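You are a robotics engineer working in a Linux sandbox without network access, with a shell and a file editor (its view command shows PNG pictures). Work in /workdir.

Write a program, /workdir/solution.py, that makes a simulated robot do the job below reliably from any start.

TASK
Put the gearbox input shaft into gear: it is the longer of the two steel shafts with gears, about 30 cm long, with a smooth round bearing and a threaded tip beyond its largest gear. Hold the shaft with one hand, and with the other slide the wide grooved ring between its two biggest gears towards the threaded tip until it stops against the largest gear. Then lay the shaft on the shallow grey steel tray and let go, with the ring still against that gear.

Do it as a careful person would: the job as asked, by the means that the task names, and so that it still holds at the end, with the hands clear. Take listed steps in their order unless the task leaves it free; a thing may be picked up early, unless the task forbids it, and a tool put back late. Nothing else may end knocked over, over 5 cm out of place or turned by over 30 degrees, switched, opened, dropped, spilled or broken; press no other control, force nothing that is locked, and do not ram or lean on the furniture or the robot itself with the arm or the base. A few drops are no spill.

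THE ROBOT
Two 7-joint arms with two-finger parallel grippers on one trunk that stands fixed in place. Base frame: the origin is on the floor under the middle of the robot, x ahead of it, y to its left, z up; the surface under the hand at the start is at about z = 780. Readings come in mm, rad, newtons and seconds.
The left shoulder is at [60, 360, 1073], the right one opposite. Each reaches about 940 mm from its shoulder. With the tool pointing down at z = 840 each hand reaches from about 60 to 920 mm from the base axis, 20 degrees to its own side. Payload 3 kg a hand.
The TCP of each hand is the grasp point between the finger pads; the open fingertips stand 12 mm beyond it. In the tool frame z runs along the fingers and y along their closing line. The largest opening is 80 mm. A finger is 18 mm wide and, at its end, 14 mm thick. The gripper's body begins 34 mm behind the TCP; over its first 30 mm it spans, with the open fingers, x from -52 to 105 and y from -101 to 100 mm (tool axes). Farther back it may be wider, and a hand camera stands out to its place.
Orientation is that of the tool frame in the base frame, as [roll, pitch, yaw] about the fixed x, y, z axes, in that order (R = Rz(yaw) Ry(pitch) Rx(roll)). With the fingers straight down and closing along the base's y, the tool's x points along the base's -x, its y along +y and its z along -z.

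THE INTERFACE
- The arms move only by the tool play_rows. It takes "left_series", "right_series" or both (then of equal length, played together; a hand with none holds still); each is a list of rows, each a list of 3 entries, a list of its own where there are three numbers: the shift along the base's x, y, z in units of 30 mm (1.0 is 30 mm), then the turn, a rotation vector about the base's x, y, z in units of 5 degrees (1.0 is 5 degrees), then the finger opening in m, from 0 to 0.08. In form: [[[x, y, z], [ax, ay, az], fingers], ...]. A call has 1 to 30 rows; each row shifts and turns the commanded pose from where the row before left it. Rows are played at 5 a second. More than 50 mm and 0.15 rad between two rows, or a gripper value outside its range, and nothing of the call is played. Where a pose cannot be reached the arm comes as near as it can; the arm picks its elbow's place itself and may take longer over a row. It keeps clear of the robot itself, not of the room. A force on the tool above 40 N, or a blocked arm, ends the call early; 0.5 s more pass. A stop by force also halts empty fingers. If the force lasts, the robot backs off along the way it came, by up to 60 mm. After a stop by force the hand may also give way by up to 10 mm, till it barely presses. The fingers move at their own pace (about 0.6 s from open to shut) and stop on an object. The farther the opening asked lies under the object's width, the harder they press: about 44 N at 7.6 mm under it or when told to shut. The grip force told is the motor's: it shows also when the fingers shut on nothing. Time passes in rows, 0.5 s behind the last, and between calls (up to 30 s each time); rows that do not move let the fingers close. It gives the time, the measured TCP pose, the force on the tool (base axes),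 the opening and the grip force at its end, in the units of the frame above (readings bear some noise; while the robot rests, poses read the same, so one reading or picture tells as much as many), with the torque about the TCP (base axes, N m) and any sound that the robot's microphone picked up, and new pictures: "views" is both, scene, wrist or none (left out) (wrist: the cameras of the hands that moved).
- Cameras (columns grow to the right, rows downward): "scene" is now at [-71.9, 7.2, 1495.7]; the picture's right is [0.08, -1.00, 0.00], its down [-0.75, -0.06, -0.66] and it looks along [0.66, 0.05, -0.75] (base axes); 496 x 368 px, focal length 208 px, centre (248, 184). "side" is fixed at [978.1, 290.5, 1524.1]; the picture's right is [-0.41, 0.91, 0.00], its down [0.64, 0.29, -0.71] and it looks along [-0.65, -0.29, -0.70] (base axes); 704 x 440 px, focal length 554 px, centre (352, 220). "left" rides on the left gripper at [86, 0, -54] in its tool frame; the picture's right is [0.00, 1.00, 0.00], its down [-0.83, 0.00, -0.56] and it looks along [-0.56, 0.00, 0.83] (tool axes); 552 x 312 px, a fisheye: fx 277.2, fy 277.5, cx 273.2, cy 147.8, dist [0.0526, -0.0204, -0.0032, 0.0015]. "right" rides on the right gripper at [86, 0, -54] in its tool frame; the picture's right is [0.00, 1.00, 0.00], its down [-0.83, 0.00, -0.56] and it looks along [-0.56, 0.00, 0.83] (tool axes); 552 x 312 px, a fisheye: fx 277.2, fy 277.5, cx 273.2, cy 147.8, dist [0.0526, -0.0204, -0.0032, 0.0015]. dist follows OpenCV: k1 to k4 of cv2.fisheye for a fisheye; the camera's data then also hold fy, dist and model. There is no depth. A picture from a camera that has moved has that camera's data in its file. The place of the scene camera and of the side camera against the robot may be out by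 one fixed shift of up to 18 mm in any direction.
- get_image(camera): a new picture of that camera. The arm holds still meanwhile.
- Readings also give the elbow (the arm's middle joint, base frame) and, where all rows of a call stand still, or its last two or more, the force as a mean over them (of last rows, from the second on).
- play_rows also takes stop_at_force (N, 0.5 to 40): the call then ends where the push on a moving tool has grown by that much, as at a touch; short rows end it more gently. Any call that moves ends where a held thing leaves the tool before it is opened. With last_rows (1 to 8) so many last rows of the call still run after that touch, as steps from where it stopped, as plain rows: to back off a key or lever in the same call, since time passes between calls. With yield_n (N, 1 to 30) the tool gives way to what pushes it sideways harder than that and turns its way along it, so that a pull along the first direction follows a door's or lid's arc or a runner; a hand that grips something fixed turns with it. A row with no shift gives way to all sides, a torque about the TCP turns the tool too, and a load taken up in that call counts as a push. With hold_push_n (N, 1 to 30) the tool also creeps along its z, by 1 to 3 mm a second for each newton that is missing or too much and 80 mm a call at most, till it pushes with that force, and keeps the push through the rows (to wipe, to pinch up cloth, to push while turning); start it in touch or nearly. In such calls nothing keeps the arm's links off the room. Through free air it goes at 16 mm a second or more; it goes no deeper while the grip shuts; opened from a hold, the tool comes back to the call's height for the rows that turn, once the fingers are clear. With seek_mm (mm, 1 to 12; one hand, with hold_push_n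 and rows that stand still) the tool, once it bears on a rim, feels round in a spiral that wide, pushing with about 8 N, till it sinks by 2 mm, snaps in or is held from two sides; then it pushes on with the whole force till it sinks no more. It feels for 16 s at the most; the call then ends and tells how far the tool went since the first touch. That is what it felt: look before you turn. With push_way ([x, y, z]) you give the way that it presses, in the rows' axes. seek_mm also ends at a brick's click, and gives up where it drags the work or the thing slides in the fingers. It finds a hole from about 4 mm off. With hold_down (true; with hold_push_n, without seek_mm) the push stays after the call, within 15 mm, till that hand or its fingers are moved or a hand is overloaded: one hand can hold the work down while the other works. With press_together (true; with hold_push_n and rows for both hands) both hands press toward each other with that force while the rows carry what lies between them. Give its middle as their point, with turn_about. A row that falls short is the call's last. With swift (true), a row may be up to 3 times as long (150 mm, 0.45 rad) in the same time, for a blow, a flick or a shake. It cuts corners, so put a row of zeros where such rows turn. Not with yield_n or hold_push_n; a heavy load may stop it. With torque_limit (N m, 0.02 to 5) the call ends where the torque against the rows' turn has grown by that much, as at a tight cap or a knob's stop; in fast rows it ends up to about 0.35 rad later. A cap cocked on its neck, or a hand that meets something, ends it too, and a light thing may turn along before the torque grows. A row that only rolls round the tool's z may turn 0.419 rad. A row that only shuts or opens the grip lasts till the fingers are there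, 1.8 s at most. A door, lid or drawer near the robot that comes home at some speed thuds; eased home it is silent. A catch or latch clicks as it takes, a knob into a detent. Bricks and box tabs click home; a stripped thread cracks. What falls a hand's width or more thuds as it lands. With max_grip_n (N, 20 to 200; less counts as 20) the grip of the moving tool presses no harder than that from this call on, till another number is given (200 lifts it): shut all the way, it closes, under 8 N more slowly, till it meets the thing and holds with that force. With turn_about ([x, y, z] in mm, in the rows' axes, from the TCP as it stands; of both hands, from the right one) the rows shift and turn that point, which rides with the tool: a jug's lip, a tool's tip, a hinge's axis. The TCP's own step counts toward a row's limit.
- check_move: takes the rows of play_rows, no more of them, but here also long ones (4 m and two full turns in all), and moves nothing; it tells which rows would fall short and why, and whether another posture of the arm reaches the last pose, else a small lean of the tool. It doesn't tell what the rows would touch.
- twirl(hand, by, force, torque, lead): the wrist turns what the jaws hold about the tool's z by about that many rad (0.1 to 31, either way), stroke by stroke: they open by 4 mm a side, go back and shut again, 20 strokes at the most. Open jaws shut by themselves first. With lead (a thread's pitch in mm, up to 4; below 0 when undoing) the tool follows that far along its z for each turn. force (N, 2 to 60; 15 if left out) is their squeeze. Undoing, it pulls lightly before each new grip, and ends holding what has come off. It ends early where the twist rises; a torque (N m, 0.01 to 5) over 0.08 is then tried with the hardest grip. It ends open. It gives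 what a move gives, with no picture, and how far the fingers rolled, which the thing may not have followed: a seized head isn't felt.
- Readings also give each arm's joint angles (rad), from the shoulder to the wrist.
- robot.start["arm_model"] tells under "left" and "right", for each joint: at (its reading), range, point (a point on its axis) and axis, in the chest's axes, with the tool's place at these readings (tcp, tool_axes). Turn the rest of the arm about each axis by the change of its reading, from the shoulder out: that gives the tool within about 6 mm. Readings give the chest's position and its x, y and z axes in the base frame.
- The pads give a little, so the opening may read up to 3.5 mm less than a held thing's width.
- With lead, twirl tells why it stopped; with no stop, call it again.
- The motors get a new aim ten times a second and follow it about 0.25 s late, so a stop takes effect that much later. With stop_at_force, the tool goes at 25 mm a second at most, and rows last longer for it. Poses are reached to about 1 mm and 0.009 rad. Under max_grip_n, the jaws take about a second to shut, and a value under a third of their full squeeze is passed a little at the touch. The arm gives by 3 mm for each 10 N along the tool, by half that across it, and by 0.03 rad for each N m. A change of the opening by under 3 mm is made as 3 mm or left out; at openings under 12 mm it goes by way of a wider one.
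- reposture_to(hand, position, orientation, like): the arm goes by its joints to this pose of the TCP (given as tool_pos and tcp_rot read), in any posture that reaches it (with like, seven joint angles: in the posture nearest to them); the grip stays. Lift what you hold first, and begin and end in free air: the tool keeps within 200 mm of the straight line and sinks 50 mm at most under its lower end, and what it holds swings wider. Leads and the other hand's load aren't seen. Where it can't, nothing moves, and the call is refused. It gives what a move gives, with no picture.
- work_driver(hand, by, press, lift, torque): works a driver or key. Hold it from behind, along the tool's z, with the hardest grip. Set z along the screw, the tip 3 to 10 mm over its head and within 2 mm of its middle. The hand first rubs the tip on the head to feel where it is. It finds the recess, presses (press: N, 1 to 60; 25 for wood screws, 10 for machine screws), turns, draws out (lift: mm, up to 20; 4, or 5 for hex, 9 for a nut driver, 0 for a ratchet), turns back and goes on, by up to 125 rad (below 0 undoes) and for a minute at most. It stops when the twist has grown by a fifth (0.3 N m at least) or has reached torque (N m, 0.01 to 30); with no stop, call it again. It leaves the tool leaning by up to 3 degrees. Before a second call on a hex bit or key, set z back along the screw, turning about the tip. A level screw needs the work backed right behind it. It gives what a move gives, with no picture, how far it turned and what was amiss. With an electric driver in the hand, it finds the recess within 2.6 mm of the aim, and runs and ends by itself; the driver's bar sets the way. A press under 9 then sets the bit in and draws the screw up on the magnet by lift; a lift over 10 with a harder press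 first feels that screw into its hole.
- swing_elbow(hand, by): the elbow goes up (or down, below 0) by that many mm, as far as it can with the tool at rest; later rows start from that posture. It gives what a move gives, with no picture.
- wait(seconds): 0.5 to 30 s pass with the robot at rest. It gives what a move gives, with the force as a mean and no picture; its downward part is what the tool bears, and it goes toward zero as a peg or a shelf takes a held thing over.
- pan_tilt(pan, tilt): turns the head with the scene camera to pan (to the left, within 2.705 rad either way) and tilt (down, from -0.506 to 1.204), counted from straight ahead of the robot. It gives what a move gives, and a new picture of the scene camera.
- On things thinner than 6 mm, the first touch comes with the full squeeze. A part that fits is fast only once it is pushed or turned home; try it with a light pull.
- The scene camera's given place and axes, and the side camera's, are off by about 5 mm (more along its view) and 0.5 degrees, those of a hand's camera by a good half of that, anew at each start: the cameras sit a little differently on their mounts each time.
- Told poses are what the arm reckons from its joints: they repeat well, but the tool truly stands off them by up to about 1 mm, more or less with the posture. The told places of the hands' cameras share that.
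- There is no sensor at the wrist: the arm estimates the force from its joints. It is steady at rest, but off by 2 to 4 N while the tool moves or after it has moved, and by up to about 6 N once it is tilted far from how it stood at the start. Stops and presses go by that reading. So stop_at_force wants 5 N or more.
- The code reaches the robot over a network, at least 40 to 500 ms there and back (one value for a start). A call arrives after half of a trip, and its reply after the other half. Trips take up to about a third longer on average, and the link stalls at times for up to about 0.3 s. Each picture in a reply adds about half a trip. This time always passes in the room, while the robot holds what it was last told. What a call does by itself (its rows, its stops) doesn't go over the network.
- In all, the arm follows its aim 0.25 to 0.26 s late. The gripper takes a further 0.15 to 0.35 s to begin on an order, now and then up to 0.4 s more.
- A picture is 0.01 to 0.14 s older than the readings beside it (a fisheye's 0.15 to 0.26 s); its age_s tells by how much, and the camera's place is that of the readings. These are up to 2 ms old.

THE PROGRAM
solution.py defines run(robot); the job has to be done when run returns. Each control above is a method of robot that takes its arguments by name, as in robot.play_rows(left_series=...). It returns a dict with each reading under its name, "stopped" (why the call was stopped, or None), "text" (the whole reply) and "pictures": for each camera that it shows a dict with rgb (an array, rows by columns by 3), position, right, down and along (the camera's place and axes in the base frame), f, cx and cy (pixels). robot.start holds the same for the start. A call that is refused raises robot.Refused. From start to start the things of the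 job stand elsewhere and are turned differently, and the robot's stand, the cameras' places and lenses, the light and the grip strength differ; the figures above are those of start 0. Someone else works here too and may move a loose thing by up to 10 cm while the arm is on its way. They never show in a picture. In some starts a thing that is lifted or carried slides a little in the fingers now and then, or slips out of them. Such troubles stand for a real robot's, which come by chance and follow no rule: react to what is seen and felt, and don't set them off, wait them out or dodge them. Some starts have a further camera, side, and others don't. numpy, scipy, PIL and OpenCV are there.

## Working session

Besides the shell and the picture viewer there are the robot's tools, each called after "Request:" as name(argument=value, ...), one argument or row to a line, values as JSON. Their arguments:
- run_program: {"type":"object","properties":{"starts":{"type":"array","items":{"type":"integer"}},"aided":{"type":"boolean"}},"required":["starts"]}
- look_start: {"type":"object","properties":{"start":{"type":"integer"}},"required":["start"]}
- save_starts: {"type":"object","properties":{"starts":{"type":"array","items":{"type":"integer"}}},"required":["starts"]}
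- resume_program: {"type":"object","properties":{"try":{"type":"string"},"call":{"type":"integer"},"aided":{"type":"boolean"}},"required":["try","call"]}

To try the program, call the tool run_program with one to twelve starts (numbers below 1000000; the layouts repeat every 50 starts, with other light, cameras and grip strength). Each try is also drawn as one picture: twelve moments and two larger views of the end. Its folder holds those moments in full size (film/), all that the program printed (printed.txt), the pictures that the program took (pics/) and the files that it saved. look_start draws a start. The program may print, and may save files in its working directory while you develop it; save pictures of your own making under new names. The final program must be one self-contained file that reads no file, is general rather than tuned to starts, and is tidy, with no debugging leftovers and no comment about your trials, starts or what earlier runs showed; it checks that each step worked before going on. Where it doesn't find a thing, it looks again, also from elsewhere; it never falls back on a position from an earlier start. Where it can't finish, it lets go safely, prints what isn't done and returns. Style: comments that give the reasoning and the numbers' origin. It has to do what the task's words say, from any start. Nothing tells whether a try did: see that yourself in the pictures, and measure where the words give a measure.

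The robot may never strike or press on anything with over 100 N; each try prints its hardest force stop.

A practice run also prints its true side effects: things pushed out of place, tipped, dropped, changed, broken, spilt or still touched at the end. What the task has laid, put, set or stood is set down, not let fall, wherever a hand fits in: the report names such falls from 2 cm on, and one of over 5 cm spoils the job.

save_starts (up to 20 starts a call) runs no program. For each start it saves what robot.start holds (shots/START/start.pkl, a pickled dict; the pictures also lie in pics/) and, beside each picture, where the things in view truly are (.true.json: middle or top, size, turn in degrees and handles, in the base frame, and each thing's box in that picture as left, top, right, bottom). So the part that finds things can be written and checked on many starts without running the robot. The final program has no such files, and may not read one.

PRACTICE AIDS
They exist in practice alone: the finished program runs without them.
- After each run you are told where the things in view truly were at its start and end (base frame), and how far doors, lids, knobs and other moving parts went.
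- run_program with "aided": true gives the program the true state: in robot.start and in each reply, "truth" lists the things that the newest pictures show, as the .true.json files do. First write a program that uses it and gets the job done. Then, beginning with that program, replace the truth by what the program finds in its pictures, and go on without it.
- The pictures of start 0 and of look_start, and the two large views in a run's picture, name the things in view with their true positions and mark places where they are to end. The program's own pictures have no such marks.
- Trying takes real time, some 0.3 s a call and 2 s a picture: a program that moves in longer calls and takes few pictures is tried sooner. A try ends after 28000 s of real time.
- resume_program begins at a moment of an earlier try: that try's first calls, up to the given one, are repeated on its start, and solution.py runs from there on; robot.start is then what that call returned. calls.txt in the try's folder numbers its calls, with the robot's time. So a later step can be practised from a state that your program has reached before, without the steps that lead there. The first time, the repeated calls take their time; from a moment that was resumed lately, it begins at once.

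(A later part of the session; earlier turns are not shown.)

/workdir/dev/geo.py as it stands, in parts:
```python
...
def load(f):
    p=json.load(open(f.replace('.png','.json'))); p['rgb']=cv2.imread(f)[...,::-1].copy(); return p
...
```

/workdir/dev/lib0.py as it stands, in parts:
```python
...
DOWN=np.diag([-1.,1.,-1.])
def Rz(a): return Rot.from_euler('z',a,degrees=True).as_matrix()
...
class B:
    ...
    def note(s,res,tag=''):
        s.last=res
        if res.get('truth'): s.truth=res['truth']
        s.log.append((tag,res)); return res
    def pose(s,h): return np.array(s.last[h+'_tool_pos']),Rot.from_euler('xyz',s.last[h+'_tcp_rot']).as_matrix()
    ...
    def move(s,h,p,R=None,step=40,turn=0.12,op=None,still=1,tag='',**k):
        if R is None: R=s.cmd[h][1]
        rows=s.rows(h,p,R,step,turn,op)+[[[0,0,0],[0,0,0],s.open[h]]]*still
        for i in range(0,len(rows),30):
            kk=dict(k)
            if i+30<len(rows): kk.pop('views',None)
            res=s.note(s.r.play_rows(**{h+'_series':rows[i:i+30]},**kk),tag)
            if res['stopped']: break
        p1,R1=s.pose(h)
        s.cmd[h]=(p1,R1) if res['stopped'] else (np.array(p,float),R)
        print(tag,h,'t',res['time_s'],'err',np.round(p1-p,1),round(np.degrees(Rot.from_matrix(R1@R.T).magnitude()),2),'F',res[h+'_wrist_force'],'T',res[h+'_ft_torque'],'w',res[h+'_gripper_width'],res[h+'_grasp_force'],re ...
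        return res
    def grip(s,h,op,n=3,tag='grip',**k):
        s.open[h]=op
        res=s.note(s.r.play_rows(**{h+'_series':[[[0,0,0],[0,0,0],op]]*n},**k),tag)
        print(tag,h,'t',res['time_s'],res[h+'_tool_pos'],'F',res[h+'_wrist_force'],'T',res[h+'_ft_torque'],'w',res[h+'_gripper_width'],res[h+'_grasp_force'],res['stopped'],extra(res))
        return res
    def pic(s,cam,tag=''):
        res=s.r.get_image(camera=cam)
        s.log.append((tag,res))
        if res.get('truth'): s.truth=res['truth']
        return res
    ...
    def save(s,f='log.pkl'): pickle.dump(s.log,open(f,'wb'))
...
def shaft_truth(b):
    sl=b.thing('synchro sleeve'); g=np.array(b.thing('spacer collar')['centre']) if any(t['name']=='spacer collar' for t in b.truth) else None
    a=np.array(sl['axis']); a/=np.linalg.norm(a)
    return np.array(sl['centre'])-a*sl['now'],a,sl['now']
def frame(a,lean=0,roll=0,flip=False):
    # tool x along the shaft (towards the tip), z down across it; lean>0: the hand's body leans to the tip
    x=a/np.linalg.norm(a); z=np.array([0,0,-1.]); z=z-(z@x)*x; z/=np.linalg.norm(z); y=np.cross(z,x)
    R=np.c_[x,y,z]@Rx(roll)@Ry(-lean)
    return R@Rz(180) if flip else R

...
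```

```bash
cd /workdir; head -42 runs/005_start0/printed.txt | cut -c1-220;  python3 -c "
import cv2,numpy as np,glob
d='runs/005_start0/pics/'
fs=sorted(glob.glob(d+'*.png')); print([f.split('/')[-1] for f in fs])
last=lambda c:[f for f in fs if c in f.split('/')[-1]][-1]
f=lambda n,w=900:(lambda i:cv2.resize(i,(w,560),interpolation=cv2.INTER_CUBIC))(cv2.imread(n))
cv2.imwrite('my/z.png',np.vstack([np.hstack([f(last('left')),f(last('right'))]),np.hstack([f(last('side')),f(last('scene'))])]))
"
```

```text
over right t 2.5 err [-0.2 -0.1  0.4] 0.25 F [0.5, -0.8, -0.2] T [0.18, 0.16, -0.01] w 60.0 0.1 None []
down right t 7.0 err [ 0.1 -0.4  0.9] 0.21 F [0.0, -0.8, 2.2] T [0.03, 0.24, 0.02] w 60.0 0.0 None []
grip right t 9.4 [375.5, -151.0, 829.5] F [-0.5, 0.5, 1.8] T [0.0, 0.28, -0.05] w 26.4 44.8 None []
lift right t 11.9 err [-0.1 -0.6 -0.9] 0.34 F [2.1, 0.4, -12.3] T [-0.02, 0.34, 0.06] w 26.4 43.7 None []
[ 446. -153.  823.] [-0.9899505  0.019999   0.139993 ] -0.0
turn left t 16.0 err [-0.9 -0.2 -0.5] 0.25 F [-0.3, -0.1, -0.7] T [-0.01, -0.13, 0.05] w 80.0 0.1 None []
over left t 19.8 err [-1.   0.1 -1.3] 0.17 F [0.9, 1.6, 0.7] T [-0.12, -0.09, 0.14] w 80.0 0.0 None []
[0.374, 0.806, 0.578, 1.417, -0.26, 1.189, -2.211]
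over left t 21.2 err [-1.1  0.  -0.2] 0.22 F [0.1, 0.9, 0.1] T [-0.05, -0.26, 0.03] w 80.0 0.0 None []
down left t 24.5 err [-1.1 -0.6  0. ] 0.17 F [0.7, 0.8, 0.0] T [0.01, -0.15, 0.07] w 80.0 0.1 None []
grip left t 27.1 [474.5, -154.3, 826.8] F [0.8, 0.8, -0.1] T [0.01, -0.13, 0.07] w 71.1 0.0 None []
push1 left t 28.8 err [-1.1 -0.7 -0. ] 0.17 F [0.8, 0.7, 0.1] T [0.11, -0.18, 0.13] w 71.1 0.1 None []
    R [375.1, -151.2, 833.7] [-0.8, -0.6, -10.5]
push2 left t 30.4 err [-1.  -0.  -0.6] 0.17 F [0.9, 0.9, 0.2] T [0.08, -0.17, 0.12] w 71.1 0.1 None []
    R [375.1, -151.2, 833.7] [-0.8, -0.6, -10.6]
push3 left t 31.9 err [-0.9 -0.3 -0.4] 0.17 F [1.0, 1.0, -0.4] T [0.18, -0.22, 0.18] w 71.1 0.0 None []
    R [375.1, -151.2, 833.7] [-0.9, -0.6, -10.5]
push4 left t 33.5 err [-0.9 -0.3 -0.7] 0.17 F [0.9, 0.5, -0.3] T [0.17, -0.19, 0.12] w 71.1 0.2 None []
    R [375.1, -151.2, 833.7] [-0.7, -0.6, -10.6]
push5 left t 35.1 err [-0.9 -0.2 -1. ] 0.17 F [0.6, 1.1, -0.3] T [0.03, -0.11, 0.04] w 71.1 0.1 None []
    R [375.1, -151.2, 833.7] [-0.8, -0.7, -10.5]
push6 left t 36.6 err [-1.2 -1.  -0.9] 0.17 F [0.5, 0.8, -0.5] T [0.16, 0.04, -0.09] w 71.1 0.0 None []
    R [375.1, -151.3, 833.7] [-0.5, -0.4, -10.8]
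push7 left t 38.2 err [-1.4 -1.  -0.1] 0.17 F [0.6, 0.6, -1.4] T [0.17, -0.07, -0.02] w 71.1 0.1 None []
    R [375.1, -151.2, 833.7] [-0.7, -0.4, -10.5]
     -0.0
push8 left t 40.1 err [-1.4 -0.6 -0.9] 0.22 F [1.0, 0.4, -1.5] T [0.02, -0.14, 0.17] w 71.1 0.0 None []
    R [375.1, -151.2, 833.7] [-0.9, 0.4, -11.4]
     0.0
push9 left t 42.0 err [-0.6 -0.7 -0.9] 0.18 F [3.2, 0.5, -1.9] T [0.0, -0.2, 0.09] w 71.1 0.1 None []
    R [375.1, -151.3, 833.6] [-1.3, 0.1, -11.5]
     0.0
push10 left t 43.9 err [-0.3 -0.4 -0.8] 0.17 F [4.6, 0.6, -1.5] T [-0.03, -0.13, -0.11] w 71.1 0.1 None []
    R [374.6, -151.2, 833.5] [-3.7, -0.2, -10.9]
     0.1
push11 left t 45.9 err [ 0.6 -0.2 -0.9] 0.08 F [6.2, 0.6, -1.7] T [-0.03, -0.16, -0.13] w 71.1 0.0 None []
    R [374.6, -151.2, 833.5] [-3.9, -0.2, -11.0]
     0.1
push12 left t 47.8 err [ 1.3 -0.  -0.6] 0.17 F [7.4, 0.8, -1.4] T [-0.13, -0.08, 0.11] w 71.1 0.0 None []
    R [374.2, -151.2, 833.4] [-4.4, -0.4, -10.4]
     0.1
push13 left t 49.8 err [ 1.9 -0.1 -0.5] 0.28 F [8.8, 0.7, -2.1] T [-0.01, -0.38, 0.01] w 71.1 0.1 None []
['000_left.png', '000_right.png', '000_scene.png', '000_side.png', '004_right.png', '006_side.png', '013_side.png', '014_scene.png', '015_left.png', '025_scene.png', '027_scene.png', '029_scene.png', '031_scene.png', '033_scene.png', '035_scene.png', '037_scene.png', '039_scene.png', '041_scene.png', '043_scene.png', '045_scene.png', '047_scene.png', '049_scene.png', '051_scene.png', '053_scene.png', '055_scene.png', '057_scene.png', '059_scene.png', '061_scene.png', '062_left.png', '063_right.png', '064_side.png']
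```

View /workdir/my/z.png

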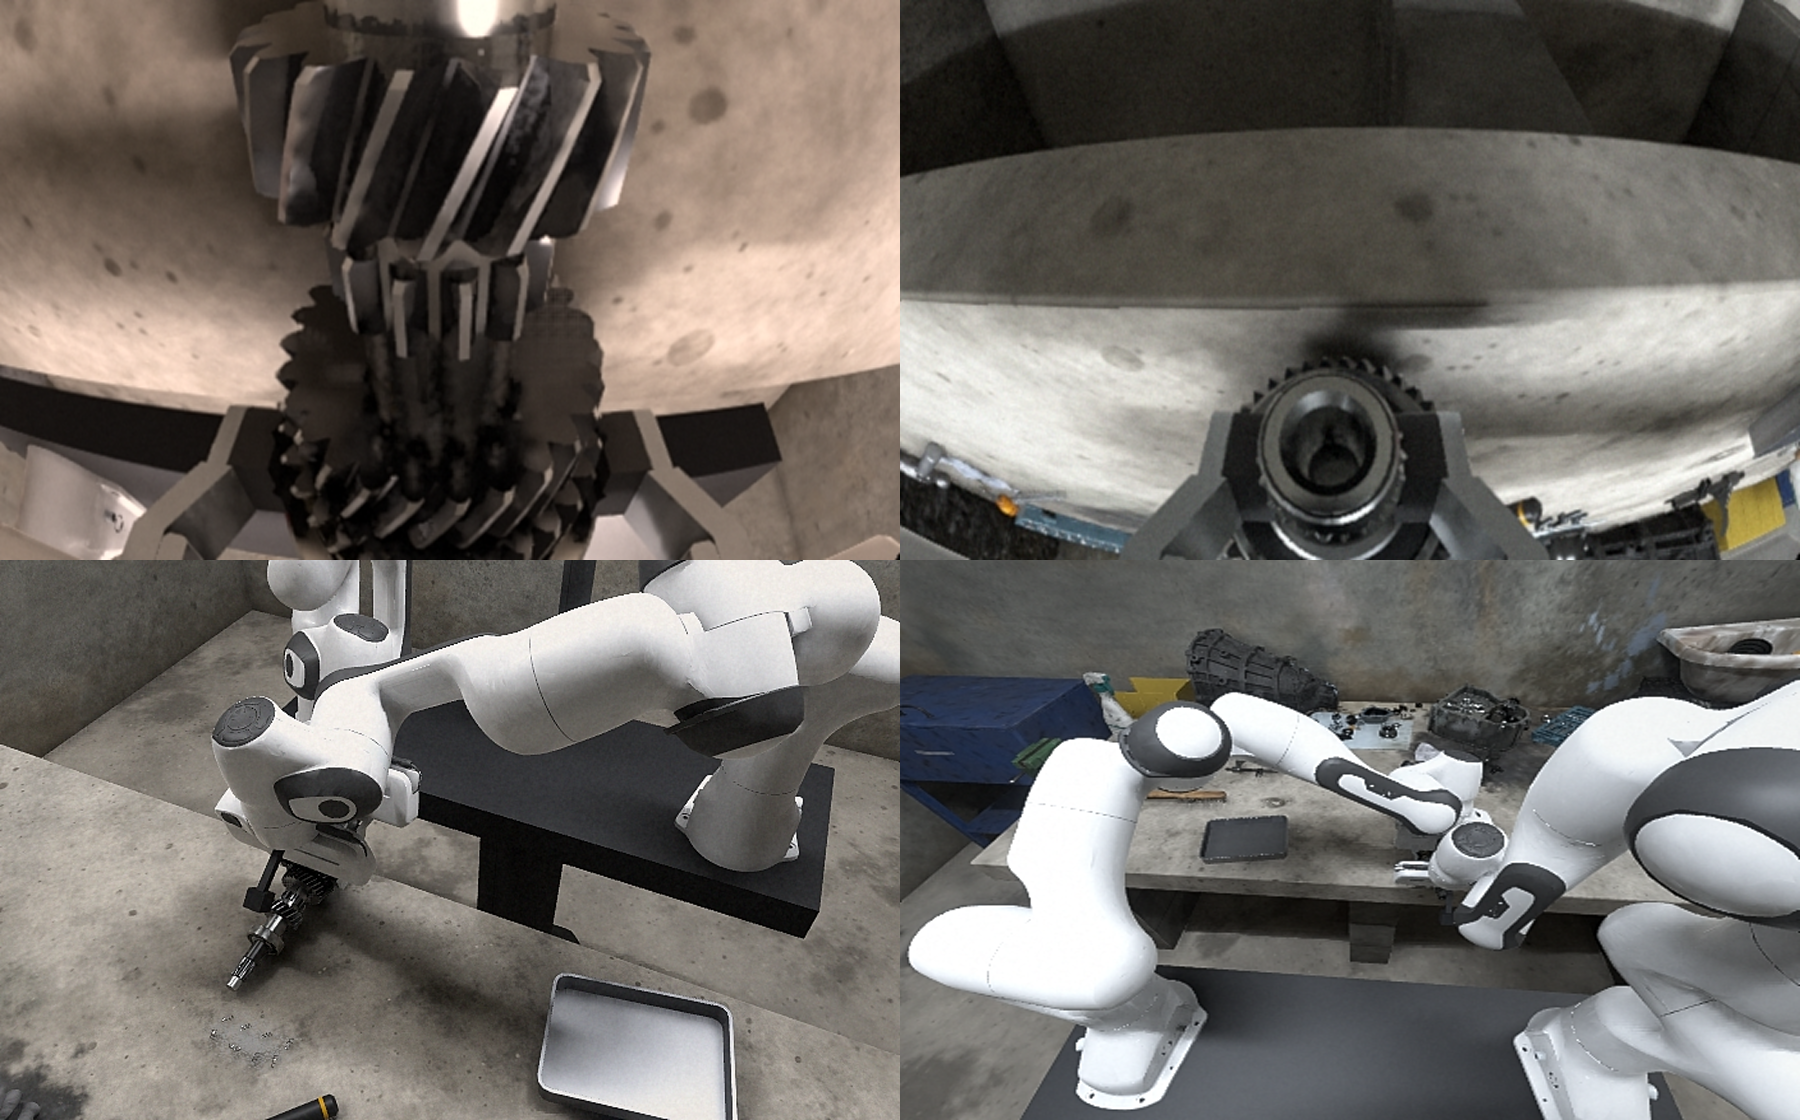

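```bash
cd /workdir; cat > dev/e4.py <<'E'
def run(robot):
    b=B(robot)
    c,a,now=shaft_truth(b)
    h='left'
    b.move(h,[600,50,1000],Rz(-90)@DOWN,tag='turn')
    R=frame(a,lean=0,flip=True); p=c+a*-1
    b.move(h,p-R[:,2]*80,R,tag='over'); print(b.last['left_joint angles'])
    b.move(h,p-R[:,2]*36,R,tag='over')
    for up in range(34,0,-2):
        r=b.move(h,p-R[:,2]*up,R,step=10,tag='down%d'%up,still=3)
        if r['left_wrist_force'][2]>9: break
    b.pic('left'); b.pic('side'); print(shaft_truth(b))
    up+=4
    r=b.move(h,p-R[:,2]*up,R,step=10,tag='back%d'%up,still=3)
    b.grip(h,0.0,n=6)
    r=b.move(h,p-R[:,2]*up+[0,0,25],R,step=5,tag='lift',still=5,views='both')
    b.pic('side'); print(shaft_truth(b))
    r=b.note(robot.wait(seconds=5)); print(r[h+'_wrist_force'],r[h+'_ft_torque'],r[h+'_tool_pos'],r[h+'_tcp_rot'],r[h+'_gripper_width'])
    b.pic('side'); print(shaft_truth(b))
    b.save()
E
cat dev/lib0.py dev/e4.py > solution.py
```

```text
(no output)
```

Request:
run_program(
  starts=[0],
  aided=true,
)

```text
start 0: the program ran to its end; ended at 49 s after 28 calls; force stops 0; side effects: none; picture: runs/006_start0/film.png
truly, at the start (base frame, mm): input shaft middle [490.0, -153.0, 815.0], turned -90.0 degrees; synchro sleeve middle [446.0, -152.0, 820.0], slid to 0.0 (shut -5.0, open 5.0); steel parts tray middle [521.0, 307.0, 794.0], turned -79.0 degrees; third gear middle [466.0, -153.0, 818.0], turned to 0.2 degrees (shut 0.0, open 360.0); fourth gear middle [424.0, -152.0, 823.0], turned to 0.5 degrees (shut 0.0, open 360.0); ball bearing middle [404.0, -152.0, 826.0], turned -90.0 degrees; spacer collar middle [392.0, -151.0, 827.0], turned -90.0 degrees; wire brush middle [685.0, 540.0, 800.0], turned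 -86.0 degrees; flange bolt middle [853.0, 134.0, 786.0], turned 5.0 degrees; long shift fork middle [871.0, 376.0, 807.0], turned -4.0 degrees; flange bolt middle [891.0, 167.0, 786.0], turned -30.0 degrees
truly, at the end (base frame, mm): input shaft middle [489.0, -141.0, 815.0], turned -87.0 degrees; synchro sleeve middle [445.0, -140.0, 820.0], slid to 0.0 (shut -5.0, open 5.0); steel parts tray middle [521.0, 307.0, 794.0], turned -79.0 degrees; third gear middle [465.0, -140.0, 818.0], turned to 67.5 degrees (shut 0.0, open 360.0); fourth gear middle [423.0, -140.0, 823.0], turned to -7.7 degrees (shut 0.0, open 360.0); ball bearing middle [403.0, -139.0, 825.0], turned -87.0 degrees; spacer collar middle [391.0, -139.0, 827.0], turned -87.0 degrees; soft-faced mallet middle [807.0, -49.0, 795.0], turned -131.0 degrees
truly, parts that move: synchro sleeve slides from -5 (shut) to 5 (open) mm: 0 at the start, -0.1 to 0 on the way, 0 at the end; third gear turns from 0 (shut) to 360 (open) degrees: 0.2 at the start, -39.8 to 67.5 on the way, 67.5 at the end; fourth gear turns from 0 (shut) to 360 (open) degrees: 0.5 at the start, -12 to 2.2 on the way, -7.7 at the end
 F [0.1, 0.2, -1.1] T [0.09, -0.09, 0.23] w 80.0 0.0 None []
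down30 left t 13.2 err [19.  27.2 12.6] 11.84 F [0.2, 0.9, -0.6] T [0.03, -0.06, 0.18] w 80.0 0.0 None []
down28 left t 14.7 err [19.1 26.9 12.8] 11.84 F [0.1, 0.7, -0.6] T [0.13, 0.04, 0.18] w 80.0 0.0 None []
down26 left t 16.3 err [19.2 26.3 14. ] 11.94 F [1.8, -0.3, 1.7] T [-0.01, -0.07, 0.26] w 80.0 0.1 None []
down24 left t 17.8 err [19.3 25.8 15.5] 11.9 F [1.7, -1.2, 3.7] T [-0.17, -0.08, 0.16] w 80.0 0.0 None []
down22 left t 19.4 err [19.4 24.5 16.6] 11.82 F [1.2, -1.7, 6.2] T [-0.31, -0.1, 0.13] w 80.0 0.1 None []
down20 left t 20.9 err [18.5 27.2 12.8] 11.85 F [-0.8, -0.1, 0.1] T [0.04, -0.36, 0.18] w 80.0 0.3 None []
down18 left t 22.5 err [18.6 27.1 12.7] 11.84 F [-0.2, 0.4, 0.4] T [-0.03, -0.24, 0.23] w 80.0 0.1 None []
down16 left t 24.1 err [19.  27.  12.6] 11.84 F [0.2, 0.4, 0.3] T [-0.11, -0.15, 0.21] w 80.0 0.1 None []
down14 left t 25.6 err [19.3 27.3 12.8] 11.84 F [0.1, 0.8, 1.0] T [-0.07, -0.22, 0.2] w 80.0 0.1 None []
down12 left t 27.2 err [19.5 27.  12.8] 11.84 F [0.2, 0.5, 1.3] T [0.09, -0.18, 0.22] w 80.0 0.1 None []
down10 left t 28.7 err [18.8 26.8 12.7] 11.84 F [0.4, 0.4, 1.0] T [0.08, -0.3, 0.22] w 80.0 0.1 None []
down8 left t 30.3 err [19.1 27.1 12.9] 11.84 F [0.7, 1.0, 1.1] T [0.01, -0.19, 0.15] w 80.0 0.2 None []
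down6 left t 31.9 err [19.5 27.1 13. ] 11.84 F [0.9, 1.0, 0.7] T [0.14, -0.23, 0.24] w 80.0 0.0 None []
down4 left t 33.4 err [19.7 27.  13. ] 11.84 F [0.5, 0.4, 1.0] T [0.15, -0.23, 0.11] w 80.0 0.1 None []
down2 left t 35.0 err [19.6 27.  12.3] 11.84 F [-0.1, 1.0, 0.6] T [-0.11, -0.1, 0.06] w 80.0 0.1 None []
(array([ 447., -127.,  820.]), array([-0.98777999,  0.09977576,  0.11973091]), 0.0)
back6 left t 37.4 err [18.9 27.1 12.5] 11.84 F [-0.9, 0.9, -0.1] T [-0.11, -0.27, -0.1] w 80.0 0.0 None []
grip left t 39.4 [474.2, -131.8, 861.5] F [5.4, 1.6, 10.0] T [-0.18, -0.04, 0.18] w 14.8 0.1 stopped in row 4 (left hand): the held thing left the tool; the commanded pose is now the measured one ['stopped in row 4 (left hand): the held thing left the tool; the commanded pose is now the measured one']
lift left t 42.1 err [24.2 22.1 29.1] 11.94 F [-0.8, 0.8, -1.2] T [-0.03, -0.32, -0.15] w 0.0 31.6 None []
(array([ 445., -140.,  820.]), array([-0.99268387,  0.01002711,  0.12032532]), 0.0)
[-0.8, 1.0, -1.1] [-0.05, -0.32, -0.14] [471.9, -129.9, 879.9] [3.121, 0.092, 0.183] 0.0
(array([ 445., -140.,  820.]), array([-0.99268387,  0.01002711,  0.12032532]), 0.0)
```

```bash
cd /workdir; head -8 runs/006_start0/printed.txt | cut -c1-320; python3 -c "
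import pickle
L=pickle.load(open('runs/006_start0/log.pkl','rb'))
for t,r in L[:4]: print(t,r['left_joint angles'],r['left_tcp_rot'],r['left_tool_pos'],r['right_tool_pos'],r['right_elbow'],r['left_elbow'])
print(L[1][1]['text'][:1500])
"
```

```text
turn left t 3.7 err [-0.5  0.2 -0.3] 0.14 F [0.3, 0.5, -0.3] T [-0.03, -0.05, -0.07] w 80.0 0.1 None []
over left t 7.1 err [18.6 27.2 12.3] 11.64 F [-0.7, 0.0, -0.7] T [0.1, -0.23, -0.05] w 80.0 0.0 None ['left hand out of reach, approached as far as the arm can: row 13 (row 13: the arm would meet the other arm; short by 15.0 mm and 0.087 rad)']
[0.346, 0.557, 0.562, 1.801, -0.253, 0.932, -1.957]
over left t 8.5 err [18.3 27.  13.1] 11.84 F [-0.4, 0.5, -1.1] T [0.19, -0.09, 0.11] w 80.0 0.1 None []
down34 left t 10.0 err [18.2 27.  13.2] 11.84 F [-0.4, 0.4, -0.9] T [0.04, -0.07, 0.18] w 80.0 0.1 None []
down32 left t 11.6 err [18.6 26.9 12.6] 11.84 F [0.1, 0.2, -1.1] T [0.09, -0.09, 0.23] w 80.0 0.0 None []
down30 left t 13.2 err [19.  27.2 12.6] 11.84 F [0.2, 0.9, -0.6] T [0.03, -0.06, 0.18] w 80.0 0.0 None []
down28 left t 14.7 err [19.1 26.9 12.8] 11.84 F [0.1, 0.7, -0.6] T [0.13, 0.04, 0.18] w 80.0 0.0 None []
turn [0.26, 0.302, 0.284, 1.871, -0.101, 0.984, -0.981] [3.142, -0.002, 1.572] [599.5, 50.2, 999.7] [509.7, -265.3, 1128.9] [42.0, -353.9, 1398.9] [217.9, 294.0, 1351.0]
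over [0.346, 0.557, 0.562, 1.801, -0.253, 0.932, -1.957] [-3.133, 0.103, 0.183] [475.2, -125.0, 911.6] [509.7, -265.4, 1128.8] [42.0, -353.9, 1398.9] [258.0, 241.7, 1303.9]
over [0.367, 0.621, 0.534, 1.824, -0.29, 0.853, -1.929] [-3.131, 0.107, 0.187] [469.6, -125.1, 868.7] [509.7, -265.3, 1128.9] [42.0, -353.9, 1398.9] [270.9, 234.0, 1289.0]
down34 [0.368, 0.625, 0.534, 1.824, -0.291, 0.85, -1.927] [-3.131, 0.107, 0.187] [469.3, -125.1, 866.8] [509.7, -265.3, 1128.8] [42.0, -353.9, 1398.9] [271.1, 234.0, 1288.0]
time_s: 7.1
left_tool_pos: [475.2, -125.0, 911.6]
left_tcp_rot: [-3.133, 0.103, 0.183]
left_wrist_force: [-0.7, 0.0, -0.7]
left_ft_torque: [0.1, -0.23, -0.05]
left_gripper_width: 80.0
left_grasp_force: 0.0
left_joint angles: [0.346, 0.557, 0.562, 1.801, -0.253, 0.932, -1.957]
left_elbow: [258.0, 241.7, 1303.9]
left hand out of reach, approached as far as the arm can: row 13 (row 13: the arm would meet the other arm; short by 15.0 mm and 0.087 rad)
right_tool_pos: [509.7, -265.4, 1128.8]
right_tcp_rot: [3.141, 0.0, 3.142]
right_wrist_force: [0.1, 0.7, 0.3]
right_ft_torque: [-0.06, -0.04, 0.05]
right_gripper_width: 80.0
right_grasp_force: 0.0
right_joint angles: [0.105, -0.305, 0.093, 2.248, 0.03, 1.197, 0.183]
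right_elbow: [42.0, -353.9, 1398.9]
left joints allow a turn about the tool's z of: [1.571, -1.745]
chest position: [0.1, 0.0, 1073.0]
chest axes: [[1.0, -0.0001, -0.0001], [0.0001, 1.0, 0.0], [0.0001, 0.0, 1.0]]
head pan, tilt: [0.079, 0.85]
```

View /workdir/runs/006_start0/film.png

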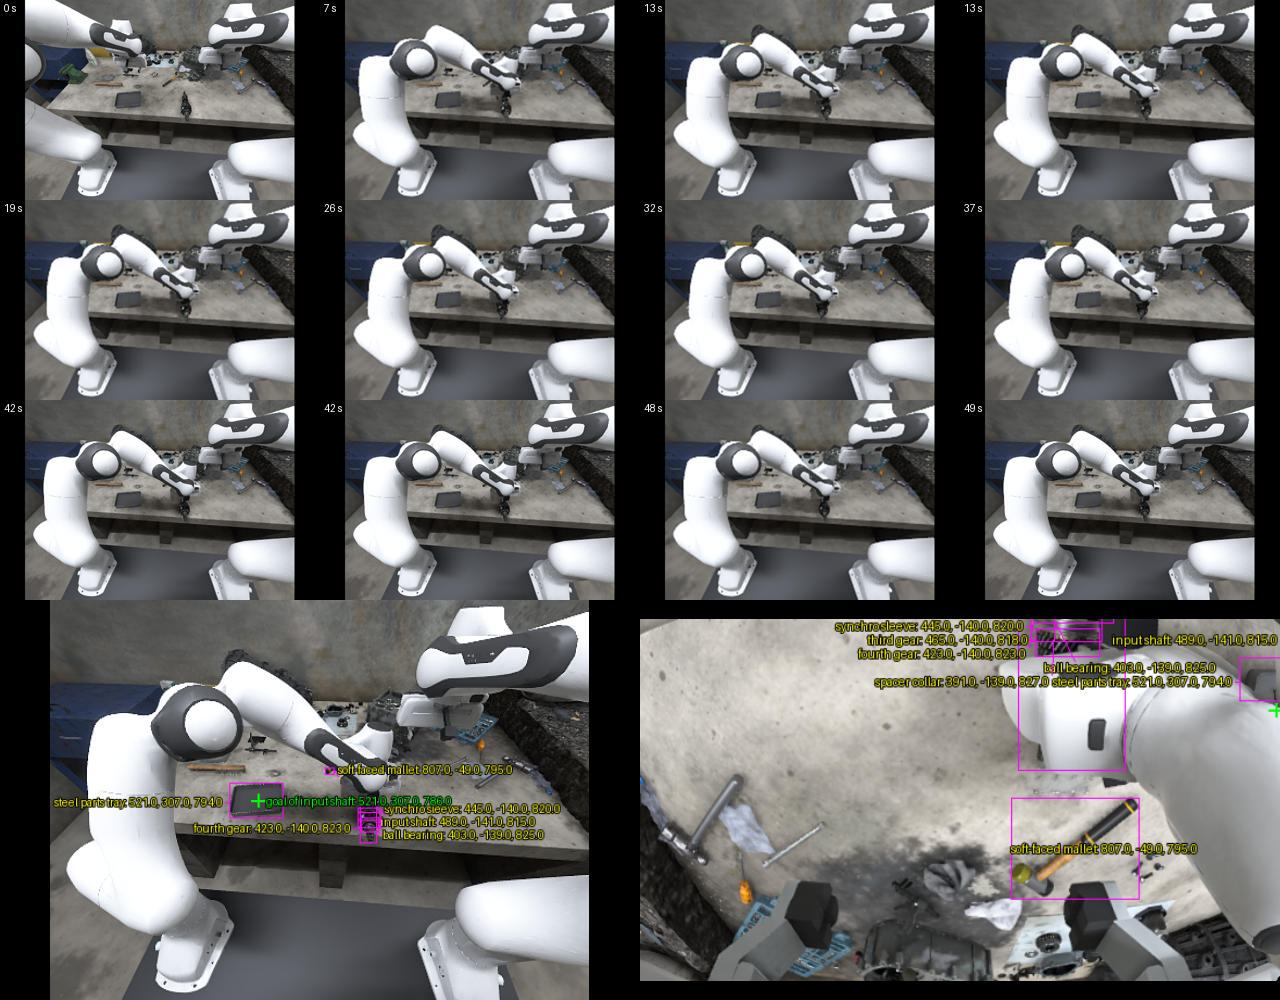

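```bash
cd /workdir; sed -i "s/s.cmd\[h\]=(p1,R1) if res\['stopped'\] else/s.cmd[h]=(p1,R1) if res['stopped'] or 'out of reach' in res['text'] else/" dev/lib0.py; sed -i "s/    h='left'/    h='left'; b.move('right',[420,-450,1100],DOWN,tag='park')/" dev/e4.py; cat dev/lib0.py dev/e4.py > solution.py
```

```text
(no output)
```

Request:
run_program(
  starts=[0],
  aided=true,
)

```text
start 0: the program ran to its end; ended at 52 s after 29 calls; force stops 0; side effects: synchro sleeve is still touched; picture: runs/007_start0/film.png
truly, at the start (base frame, mm): input shaft middle [490.0, -153.0, 815.0], turned -90.0 degrees; synchro sleeve middle [446.0, -152.0, 820.0], slid to 0.0 (shut -5.0, open 5.0); steel parts tray middle [521.0, 307.0, 794.0], turned -79.0 degrees; third gear middle [466.0, -153.0, 818.0], turned to 0.2 degrees (shut 0.0, open 360.0); fourth gear middle [424.0, -152.0, 823.0], turned to 0.5 degrees (shut 0.0, open 360.0); ball bearing middle [404.0, -152.0, 826.0], turned -90.0 degrees; spacer collar middle [392.0, -151.0, 827.0], turned -90.0 degrees; wire brush middle [685.0, 540.0, 800.0], turned -86.0 degrees; flange bolt middle [853.0, 134.0, 786.0], turned 5.0 degrees; long shift fork middle [871.0, 376.0, 807.0], turned -4.0 degrees; flange bolt middle [891.0, 167.0, 786.0], turned -30.0 degrees
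truly, at the end (base frame, mm): input shaft middle [490.0, -152.0, 839.0], turned -90.0 degrees; synchro sleeve middle [446.0, -151.0, 844.0], slid to 0.0 (shut -5.0, open 5.0); steel parts tray middle [521.0, 307.0, 794.0], turned -79.0 degrees; third gear middle [466.0, -151.0, 842.0], turned to 0.3 degrees (shut 0.0, open 360.0); fourth gear middle [424.0, -150.0, 847.0], turned to 0.4 degrees (shut 0.0, open 360.0); ball bearing middle [404.0, -150.0, 849.0], turned -90.0 degrees; spacer collar middle [392.0, -149.0, 851.0], turned -90.0 degrees; soft-faced mallet middle [807.0, -49.0, 795.0], turned -131.0 degrees
truly, parts that move: synchro sleeve slides from -5 (shut) to 5 (open) mm: 0 at the start, 0 to 0.1 on the way, 0 at the end; third gear turns from 0 (shut) to 360 (open) degrees: 0.2 at the start, 0.2 to 0.3 on the way, 0.3 at the end; fourth gear turns from 0 (shut) to 360 (open) degrees: 0.5 at the start, 0.4 to 0.8 on the way, 0.4 at the end
-0.14, 0.26] w 80.0 0.0 None []
down34 left t 12.6 err [ 0.8  1.2 -0. ] 0.06 F [0.4, 1.0, -0.8] T [-0.07, -0.14, 0.18] w 80.0 0.0 None []
down32 left t 14.2 err [ 0.7  0.9 -0.4] 0.06 F [0.0, 0.4, -0.6] T [0.03, -0.12, 0.26] w 80.0 0.0 None []
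down30 left t 15.7 err [ 0.9  1.2 -0.4] 0.06 F [0.5, 0.5, -0.4] T [0.0, -0.16, 0.24] w 80.0 0.2 None []
down28 left t 17.3 err [ 0.3  1.1 -0.5] 0.06 F [0.5, 0.6, -0.7] T [-0.08, -0.06, 0.27] w 80.0 0.0 None []
down26 left t 18.8 err [ 0.2  0.9 -0.3] 0.06 F [0.5, 0.9, -0.1] T [-0.04, -0.09, 0.23] w 80.0 0.0 None []
down24 left t 20.4 err [ 0.7  1.1 -0.3] 0.06 F [1.0, 1.1, 0.3] T [-0.17, -0.08, 0.0] w 80.0 0.1 None []
down22 left t 21.9 err [ 1.   0.9 -0. ] 0.1 F [0.7, 0.0, 1.0] T [-0.18, -0.03, 0.02] w 80.0 0.1 None []
down20 left t 23.5 err [0.4 0.2 0.6] 0.21 F [1.0, -1.5, 2.4] T [-0.33, -0.05, 0.08] w 80.0 0.1 None []
down18 left t 25.0 err [0.5 0.1 1. ] 0.32 F [0.8, -1.2, 3.8] T [-0.41, -0.08, 0.12] w 80.0 0.1 None []
down16 left t 26.6 err [ 0.2 -0.   0. ] 0.21 F [1.3, -1.3, 2.7] T [-0.29, -0.32, 0.28] w 80.0 0.2 None []
down14 left t 28.2 err [ 0.1 -0.2  0.4] 0.21 F [1.0, -1.2, 2.6] T [-0.38, -0.16, 0.29] w 80.0 0.1 None []
down12 left t 29.7 err [-0.1 -0.2 -0.5] 0.22 F [1.2, -2.1, 2.4] T [-0.32, -0.19, 0.18] w 80.0 0.3 None []
down10 left t 31.3 err [ 0.3 -0.3  0.1] 0.21 F [1.8, -2.5, 2.0] T [-0.36, -0.02, 0.19] w 80.0 0.4 None []
down8 left t 32.8 err [ 0.2 -0.3  0.1] 0.21 F [0.7, -2.3, 3.1] T [-0.49, -0.15, 0.15] w 80.0 0.4 None []
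down6 left t 34.4 err [ 0.3 -0.1  0.3] 0.19 F [-0.6, -2.4, 2.4] T [-0.37, -0.16, 0.18] w 80.0 0.3 None []
down4 left t 35.9 err [ 0.6 -0.1  1.9] 0.21 F [-0.2, -1.1, 6.6] T [-0.32, -0.17, 0.16] w 80.0 0.5 None []
down2 left t 37.5 err [ 0.9 -0.1  3.9] 0.21 F [-0.7, -0.1, 9.4] T [-0.29, -0.12, 0.13] w 80.0 0.1 None []
(array([ 446., -152.,  820.]), array([-0.9925342 ,  0.0200512 ,  0.12030718]), 0.0)
back6 left t 39.8 err [ 0.4 -0.1 -0. ] 0.19 F [-1.4, -2.1, 3.6] T [-0.29, -0.19, 0.13] w 80.0 0.2 None []
grip left t 42.2 [448.1, -152.2, 825.9] F [-3.1, -0.1, 6.0] T [-0.08, -0.05, 0.13] w 79.0 44.1 None []
lift left t 44.9 err [ 0.5  1.  -1.2] 0.33 F [-0.2, 1.2, -19.7] T [0.02, 0.06, 0.05] w 79.0 44.0 None []
(array([ 446.09925342, -151.00200512,  843.98796928]), array([-0.9925342 ,  0.0200512 ,  0.12030718]), 0.1)
[-0.2, 1.4, -19.8] [-0.01, 0.06, 0.05] [448.2, -151.0, 849.6] [-3.14, 0.126, -0.021] 79.0
(array([ 446., -151.,  844.]), array([-0.9925342 ,  0.0200512 ,  0.12030718]), 0.0)
```

```bash
cd /workdir; cut -c1-250 runs/007_start0/printed.txt
```

```text
park right t 2.1 err [ 0.6 -0.1  0.2] 0.09 F [-0.4, 0.7, -0.1] T [0.09, 0.12, 0.03] w 80.0 0.1 None []
turn left t 5.9 err [-1.1 -0.2 -0.6] 0.14 F [0.5, 2.2, 0.4] T [-0.19, -0.09, 0.05] w 80.0 0.1 None []
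over left t 9.7 err [-0.2  0.5 -0.5] 0.16 F [0.8, 0.9, 0.2] T [0.15, -0.14, -0.09] w 80.0 0.1 None []
[0.375, 0.627, 0.592, 1.747, -0.297, 0.958, -2.091]
over left t 11.0 err [0.3 1.1 0.2] 0.06 F [0.6, 1.1, -0.2] T [-0.13, -0.14, 0.26] w 80.0 0.0 None []
down34 left t 12.6 err [ 0.8  1.2 -0. ] 0.06 F [0.4, 1.0, -0.8] T [-0.07, -0.14, 0.18] w 80.0 0.0 None []
down32 left t 14.2 err [ 0.7  0.9 -0.4] 0.06 F [0.0, 0.4, -0.6] T [0.03, -0.12, 0.26] w 80.0 0.0 None []
down30 left t 15.7 err [ 0.9  1.2 -0.4] 0.06 F [0.5, 0.5, -0.4] T [0.0, -0.16, 0.24] w 80.0 0.2 None []
down28 left t 17.3 err [ 0.3  1.1 -0.5] 0.06 F [0.5, 0.6, -0.7] T [-0.08, -0.06, 0.27] w 80.0 0.0 None []
down26 left t 18.8 err [ 0.2  0.9 -0.3] 0.06 F [0.5, 0.9, -0.1] T [-0.04, -0.09, 0.23] w 80.0 0.0 None []
down24 left t 20.4 err [ 0.7  1.1 -0.3] 0.06 F [1.0, 1.1, 0.3] T [-0.17, -0.08, 0.0] w 80.0 0.1 None []
down22 left t 21.9 err [ 1.   0.9 -0. ] 0.1 F [0.7, 0.0, 1.0] T [-0.18, -0.03, 0.02] w 80.0 0.1 None []
down20 left t 23.5 err [0.4 0.2 0.6] 0.21 F [1.0, -1.5, 2.4] T [-0.33, -0.05, 0.08] w 80.0 0.1 None []
down18 left t 25.0 err [0.5 0.1 1. ] 0.32 F [0.8, -1.2, 3.8] T [-0.41, -0.08, 0.12] w 80.0 0.1 None []
down16 left t 26.6 err [ 0.2 -0.   0. ] 0.21 F [1.3, -1.3, 2.7] T [-0.29, -0.32, 0.28] w 80.0 0.2 None []
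down14 left t 28.2 err [ 0.1 -0.2  0.4] 0.21 F [1.0, -1.2, 2.6] T [-0.38, -0.16, 0.29] w 80.0 0.1 None []
down12 left t 29.7 err [-0.1 -0.2 -0.5] 0.22 F [1.2, -2.1, 2.4] T [-0.32, -0.19, 0.18] w 80.0 0.3 None []
down10 left t 31.3 err [ 0.3 -0.3  0.1] 0.21 F [1.8, -2.5, 2.0] T [-0.36, -0.02, 0.19] w 80.0 0.4 None []
down8 left t 32.8 err [ 0.2 -0.3  0.1] 0.21 F [0.7, -2.3, 3.1] T [-0.49, -0.15, 0.15] w 80.0 0.4 None []
down6 left t 34.4 err [ 0.3 -0.1  0.3] 0.19 F [-0.6, -2.4, 2.4] T [-0.37, -0.16, 0.18] w 80.0 0.3 None []
down4 left t 35.9 err [ 0.6 -0.1  1.9] 0.21 F [-0.2, -1.1, 6.6] T [-0.32, -0.17, 0.16] w 80.0 0.5 None []
down2 left t 37.5 err [ 0.9 -0.1  3.9] 0.21 F [-0.7, -0.1, 9.4] T [-0.29, -0.12, 0.13] w 80.0 0.1 None []
(array([ 446., -152.,  820.]), array([-0.9925342 ,  0.0200512 ,  0.12030718]), 0.0)
back6 left t 39.8 err [ 0.4 -0.1 -0. ] 0.19 F [-1.4, -2.1, 3.6] T [-0.29, -0.19, 0.13] w 80.0 0.2 None []
grip left t 42.2 [448.1, -152.2, 825.9] F [-3.1, -0.1, 6.0] T [-0.08, -0.05, 0.13] w 79.0 44.1 None []
lift left t 44.9 err [ 0.5  1.  -1.2] 0.33 F [-0.2, 1.2, -19.7] T [0.02, 0.06, 0.05] w 79.0 44.0 None []
(array([ 446.09925342, -151.00200512,  843.98796928]), array([-0.9925342 ,  0.0200512 ,  0.12030718]), 0.1)
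[-0.2, 1.4, -19.8] [-0.01, 0.06, 0.05] [448.2, -151.0, 849.6] [-3.14, 0.126, -0.021] 79.0
(array([ 446., -151.,  844.]), array([-0.9925342 ,  0.0200512 ,  0.12030718]), 0.0)
```

```bash
cd /workdir; cat > dev/e5.py <<'E'
def run(robot):
    b=B(robot)
    c,a,now=shaft_truth(b)
    h='left'; b.move('right',[420,-450,1100],DOWN,tag='park')
    b.move(h,[600,50,1000],Rz(-90)@DOWN,tag='turn')
    for off,kw in ((2,{}),(-3,{}),(4.5,{}),(-6,{}),(3,dict(yield_n=3)),(-4.5,dict(yield_n=3))):
        R=frame(a,lean=0,flip=True); p=c+a*-3+R[:,1]*off
        print('--- off',off,kw,c)
        b.move(h,p-R[:,2]*70,R,tag='over')
        b.move(h,p-R[:,2]*45,R,tag='over',still=3)
        r=b.move(h,p-R[:,2]*7,R,step=3,tag='down',still=3,stop_at_force=15,**kw)
        b.pic('side'); print(shaft_truth(b))
        b.cmd[h]=b.pose(h) if kw else b.cmd[h]
        b.move(h,b.cmd[h][0]-R[:,2]*50,R,step=8,tag='up')
        b.pic('side'); c,a,now=shaft_truth(b); print(c,a,now)
    b.save()
E
cat dev/lib0.py dev/e5.py > solution.py
```

```text
(no output)
```

Request:
run_program(
  starts=[0],
  aided=true,
)

```text
start 0: the program ran to its end; ended at 63 s after 38 calls; force stops 0; side effects: none; picture: runs/008_start0/film.png
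truly, at the start (base frame, mm): input shaft middle [490.0, -153.0, 815.0], turned -90.0 degrees; synchro sleeve middle [446.0, -152.0, 820.0], slid to 0.0 (shut -5.0, open 5.0); steel parts tray middle [521.0, 307.0, 794.0], turned -79.0 degrees; third gear middle [466.0, -153.0, 818.0], turned to 0.2 degrees (shut 0.0, open 360.0); fourth gear middle [424.0, -152.0, 823.0], turned to 0.5 degrees (shut 0.0, open 360.0); ball bearing middle [404.0, -152.0, 826.0], turned -90.0 degrees; spacer collar middle [392.0, -151.0, 827.0], turned -90.0 degrees; wire brush middle [685.0, 540.0, 800.0], turned -86.0 degrees; flange bolt middle [853.0, 134.0, 786.0], turned 5.0 degrees; long shift fork middle [871.0, 376.0, 807.0], turned -4.0 degrees; flange bolt middle [891.0, 167.0, 786.0], turned -30.0 degrees
truly, at the end (base frame, mm): input shaft middle [490.0, -154.0, 815.0], turned -90.0 degrees; synchro sleeve middle [446.0, -154.0, 820.0], slid to 0.0 (shut -5.0, open 5.0); steel parts tray middle [521.0, 307.0, 794.0], turned -79.0 degrees; third gear middle [466.0, -154.0, 818.0], turned to -0.2 degrees (shut 0.0, open 360.0); fourth gear middle [424.0, -154.0, 823.0], turned to 0.8 degrees (shut 0.0, open 360.0); ball bearing middle [404.0, -153.0, 826.0], turned -90.0 degrees; spacer collar middle [392.0, -153.0, 827.0], turned -90.0 degrees; soft-faced mallet middle [807.0, -49.0, 795.0], turned -131.0 degrees
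truly, parts that move: synchro sleeve slides from -5 (shut) to 5 (open) mm: 0 at the start, 0 to 0 on the way, 0 at the end; third gear turns from 0 (shut) to 360 (open) degrees: 0.2 at the start, -2.3 to 1.3 on the way, -0.2 at the end; fourth gear turns from 0 (shut) to 360 (open) degrees: 0.5 at the start, -1.9 to 2.7 on the way, 0.8 at the end
 [-0.99273378  0.          0.12033137] 0.0
--- off -6 {} [ 446. -155.  820.]
over left t 37.3 err [ 0.7  0.5 -0.1] 0.17 F [-0.1, -0.1, -0.7] T [-0.09, -0.12, -0.04] w 80.0 0.0 None []
over left t 38.8 err [ 1.   0.2 -0.1] 0.17 F [-0.4, 0.6, -0.8] T [0.04, -0.2, 0.23] w 80.0 0.0 None []
down left t 41.6 err [ 2.6 -1.9 20.1] 0.74 F [-0.8, -0.5, 0.0] T [-0.24, -0.19, -0.04] w 80.0 0.1 stopped in row 10 (left hand): the force on the tool changed by as much as was asked; the commanded pose now lies on the row's line, as far along as the tool got ["stopped in row 10 (left hand): the force on the tool changed by as much as was asked; the commanded pose now lies on the row's line, as far along as the tool got"]
(array([ 446., -154.,  820.]), array([-0.99268387,  0.01002711,  0.12032532]), 0.0)
up left t 44.3 err [ 0.2  2.2 -0.7] 0.61 F [-0.1, 1.5, -1.6] T [-0.11, -0.25, -0.02] w 80.0 0.0 None []
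[ 446. -155.  820.] [-0.99268387  0.01002711  0.12032532] 0.0
--- off 3 {'yield_n': 3} [ 446. -155.  820.]
over left t 45.9 err [ 0.6  2.5 -0.8] 0.62 F [1.2, 1.4, -0.4] T [-0.11, -0.07, -0.05] w 80.0 0.1 None []
over left t 47.4 err [ 0.6  2.3 -0.6] 0.62 F [-0.6, 1.5, 1.3] T [-0.12, -0.26, 0.32] w 80.0 0.2 None []
down left t 51.4 err [-0.3  2.4 -0.6] 1.63 F [-0.1, 2.0, -0.3] T [-0.09, -0.07, 0.19] w 80.0 0.2 None []
(array([ 446., -155.,  820.]), array([-0.99268387,  0.01002711,  0.12032532]), 0.0)
up left t 54.2 err [ 0.7 -0.3  0.2] 0.27 F [-0.2, 0.9, -0.8] T [0.07, -0.13, -0.07] w 80.0 0.0 None []
[ 446. -155.  820.] [-0.99268387  0.01002711  0.12032532] 0.0
--- off -4.5 {'yield_n': 3} [ 446. -155.  820.]
over left t 55.7 err [ 0.5 -0.2 -0.2] 0.27 F [0.8, 0.5, -0.9] T [-0.18, -0.01, -0.08] w 80.0 0.0 None []
over left t 57.3 err [ 0.3 -0.2  0.3] 0.3 F [0.6, 0.6, -0.8] T [-0.06, -0.2, 0.09] w 80.0 0.1 None []
down left t 60.1 err [ 1.3 -2.6 13.8] 1.44 F [0.2, 2.0, -1.4] T [-0.24, -0.22, 0.16] w 80.0 0.0 stopped in row 11 (left hand): the force on the tool changed by as much as was asked; the commanded pose now lies on the row's line, as far along as the tool got ["stopped in row 11 (left hand): the force on the tool changed by as much as was asked; the commanded pose now lies on the row's line, as far along as the tool got"]
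(array([ 446., -154.,  820.]), array([-0.99268387,  0.01002711,  0.12032532]), 0.0)
up left t 62.9 err [ 0.6 -0.2  0.5] 0.33 F [-1.0, 0.7, -0.1] T [-0.12, -0.52, -0.02] w 80.0 0.1 None []
[ 446. -154.  820.] [-0.99268387  0.01002711  0.12032532] 0.0
```

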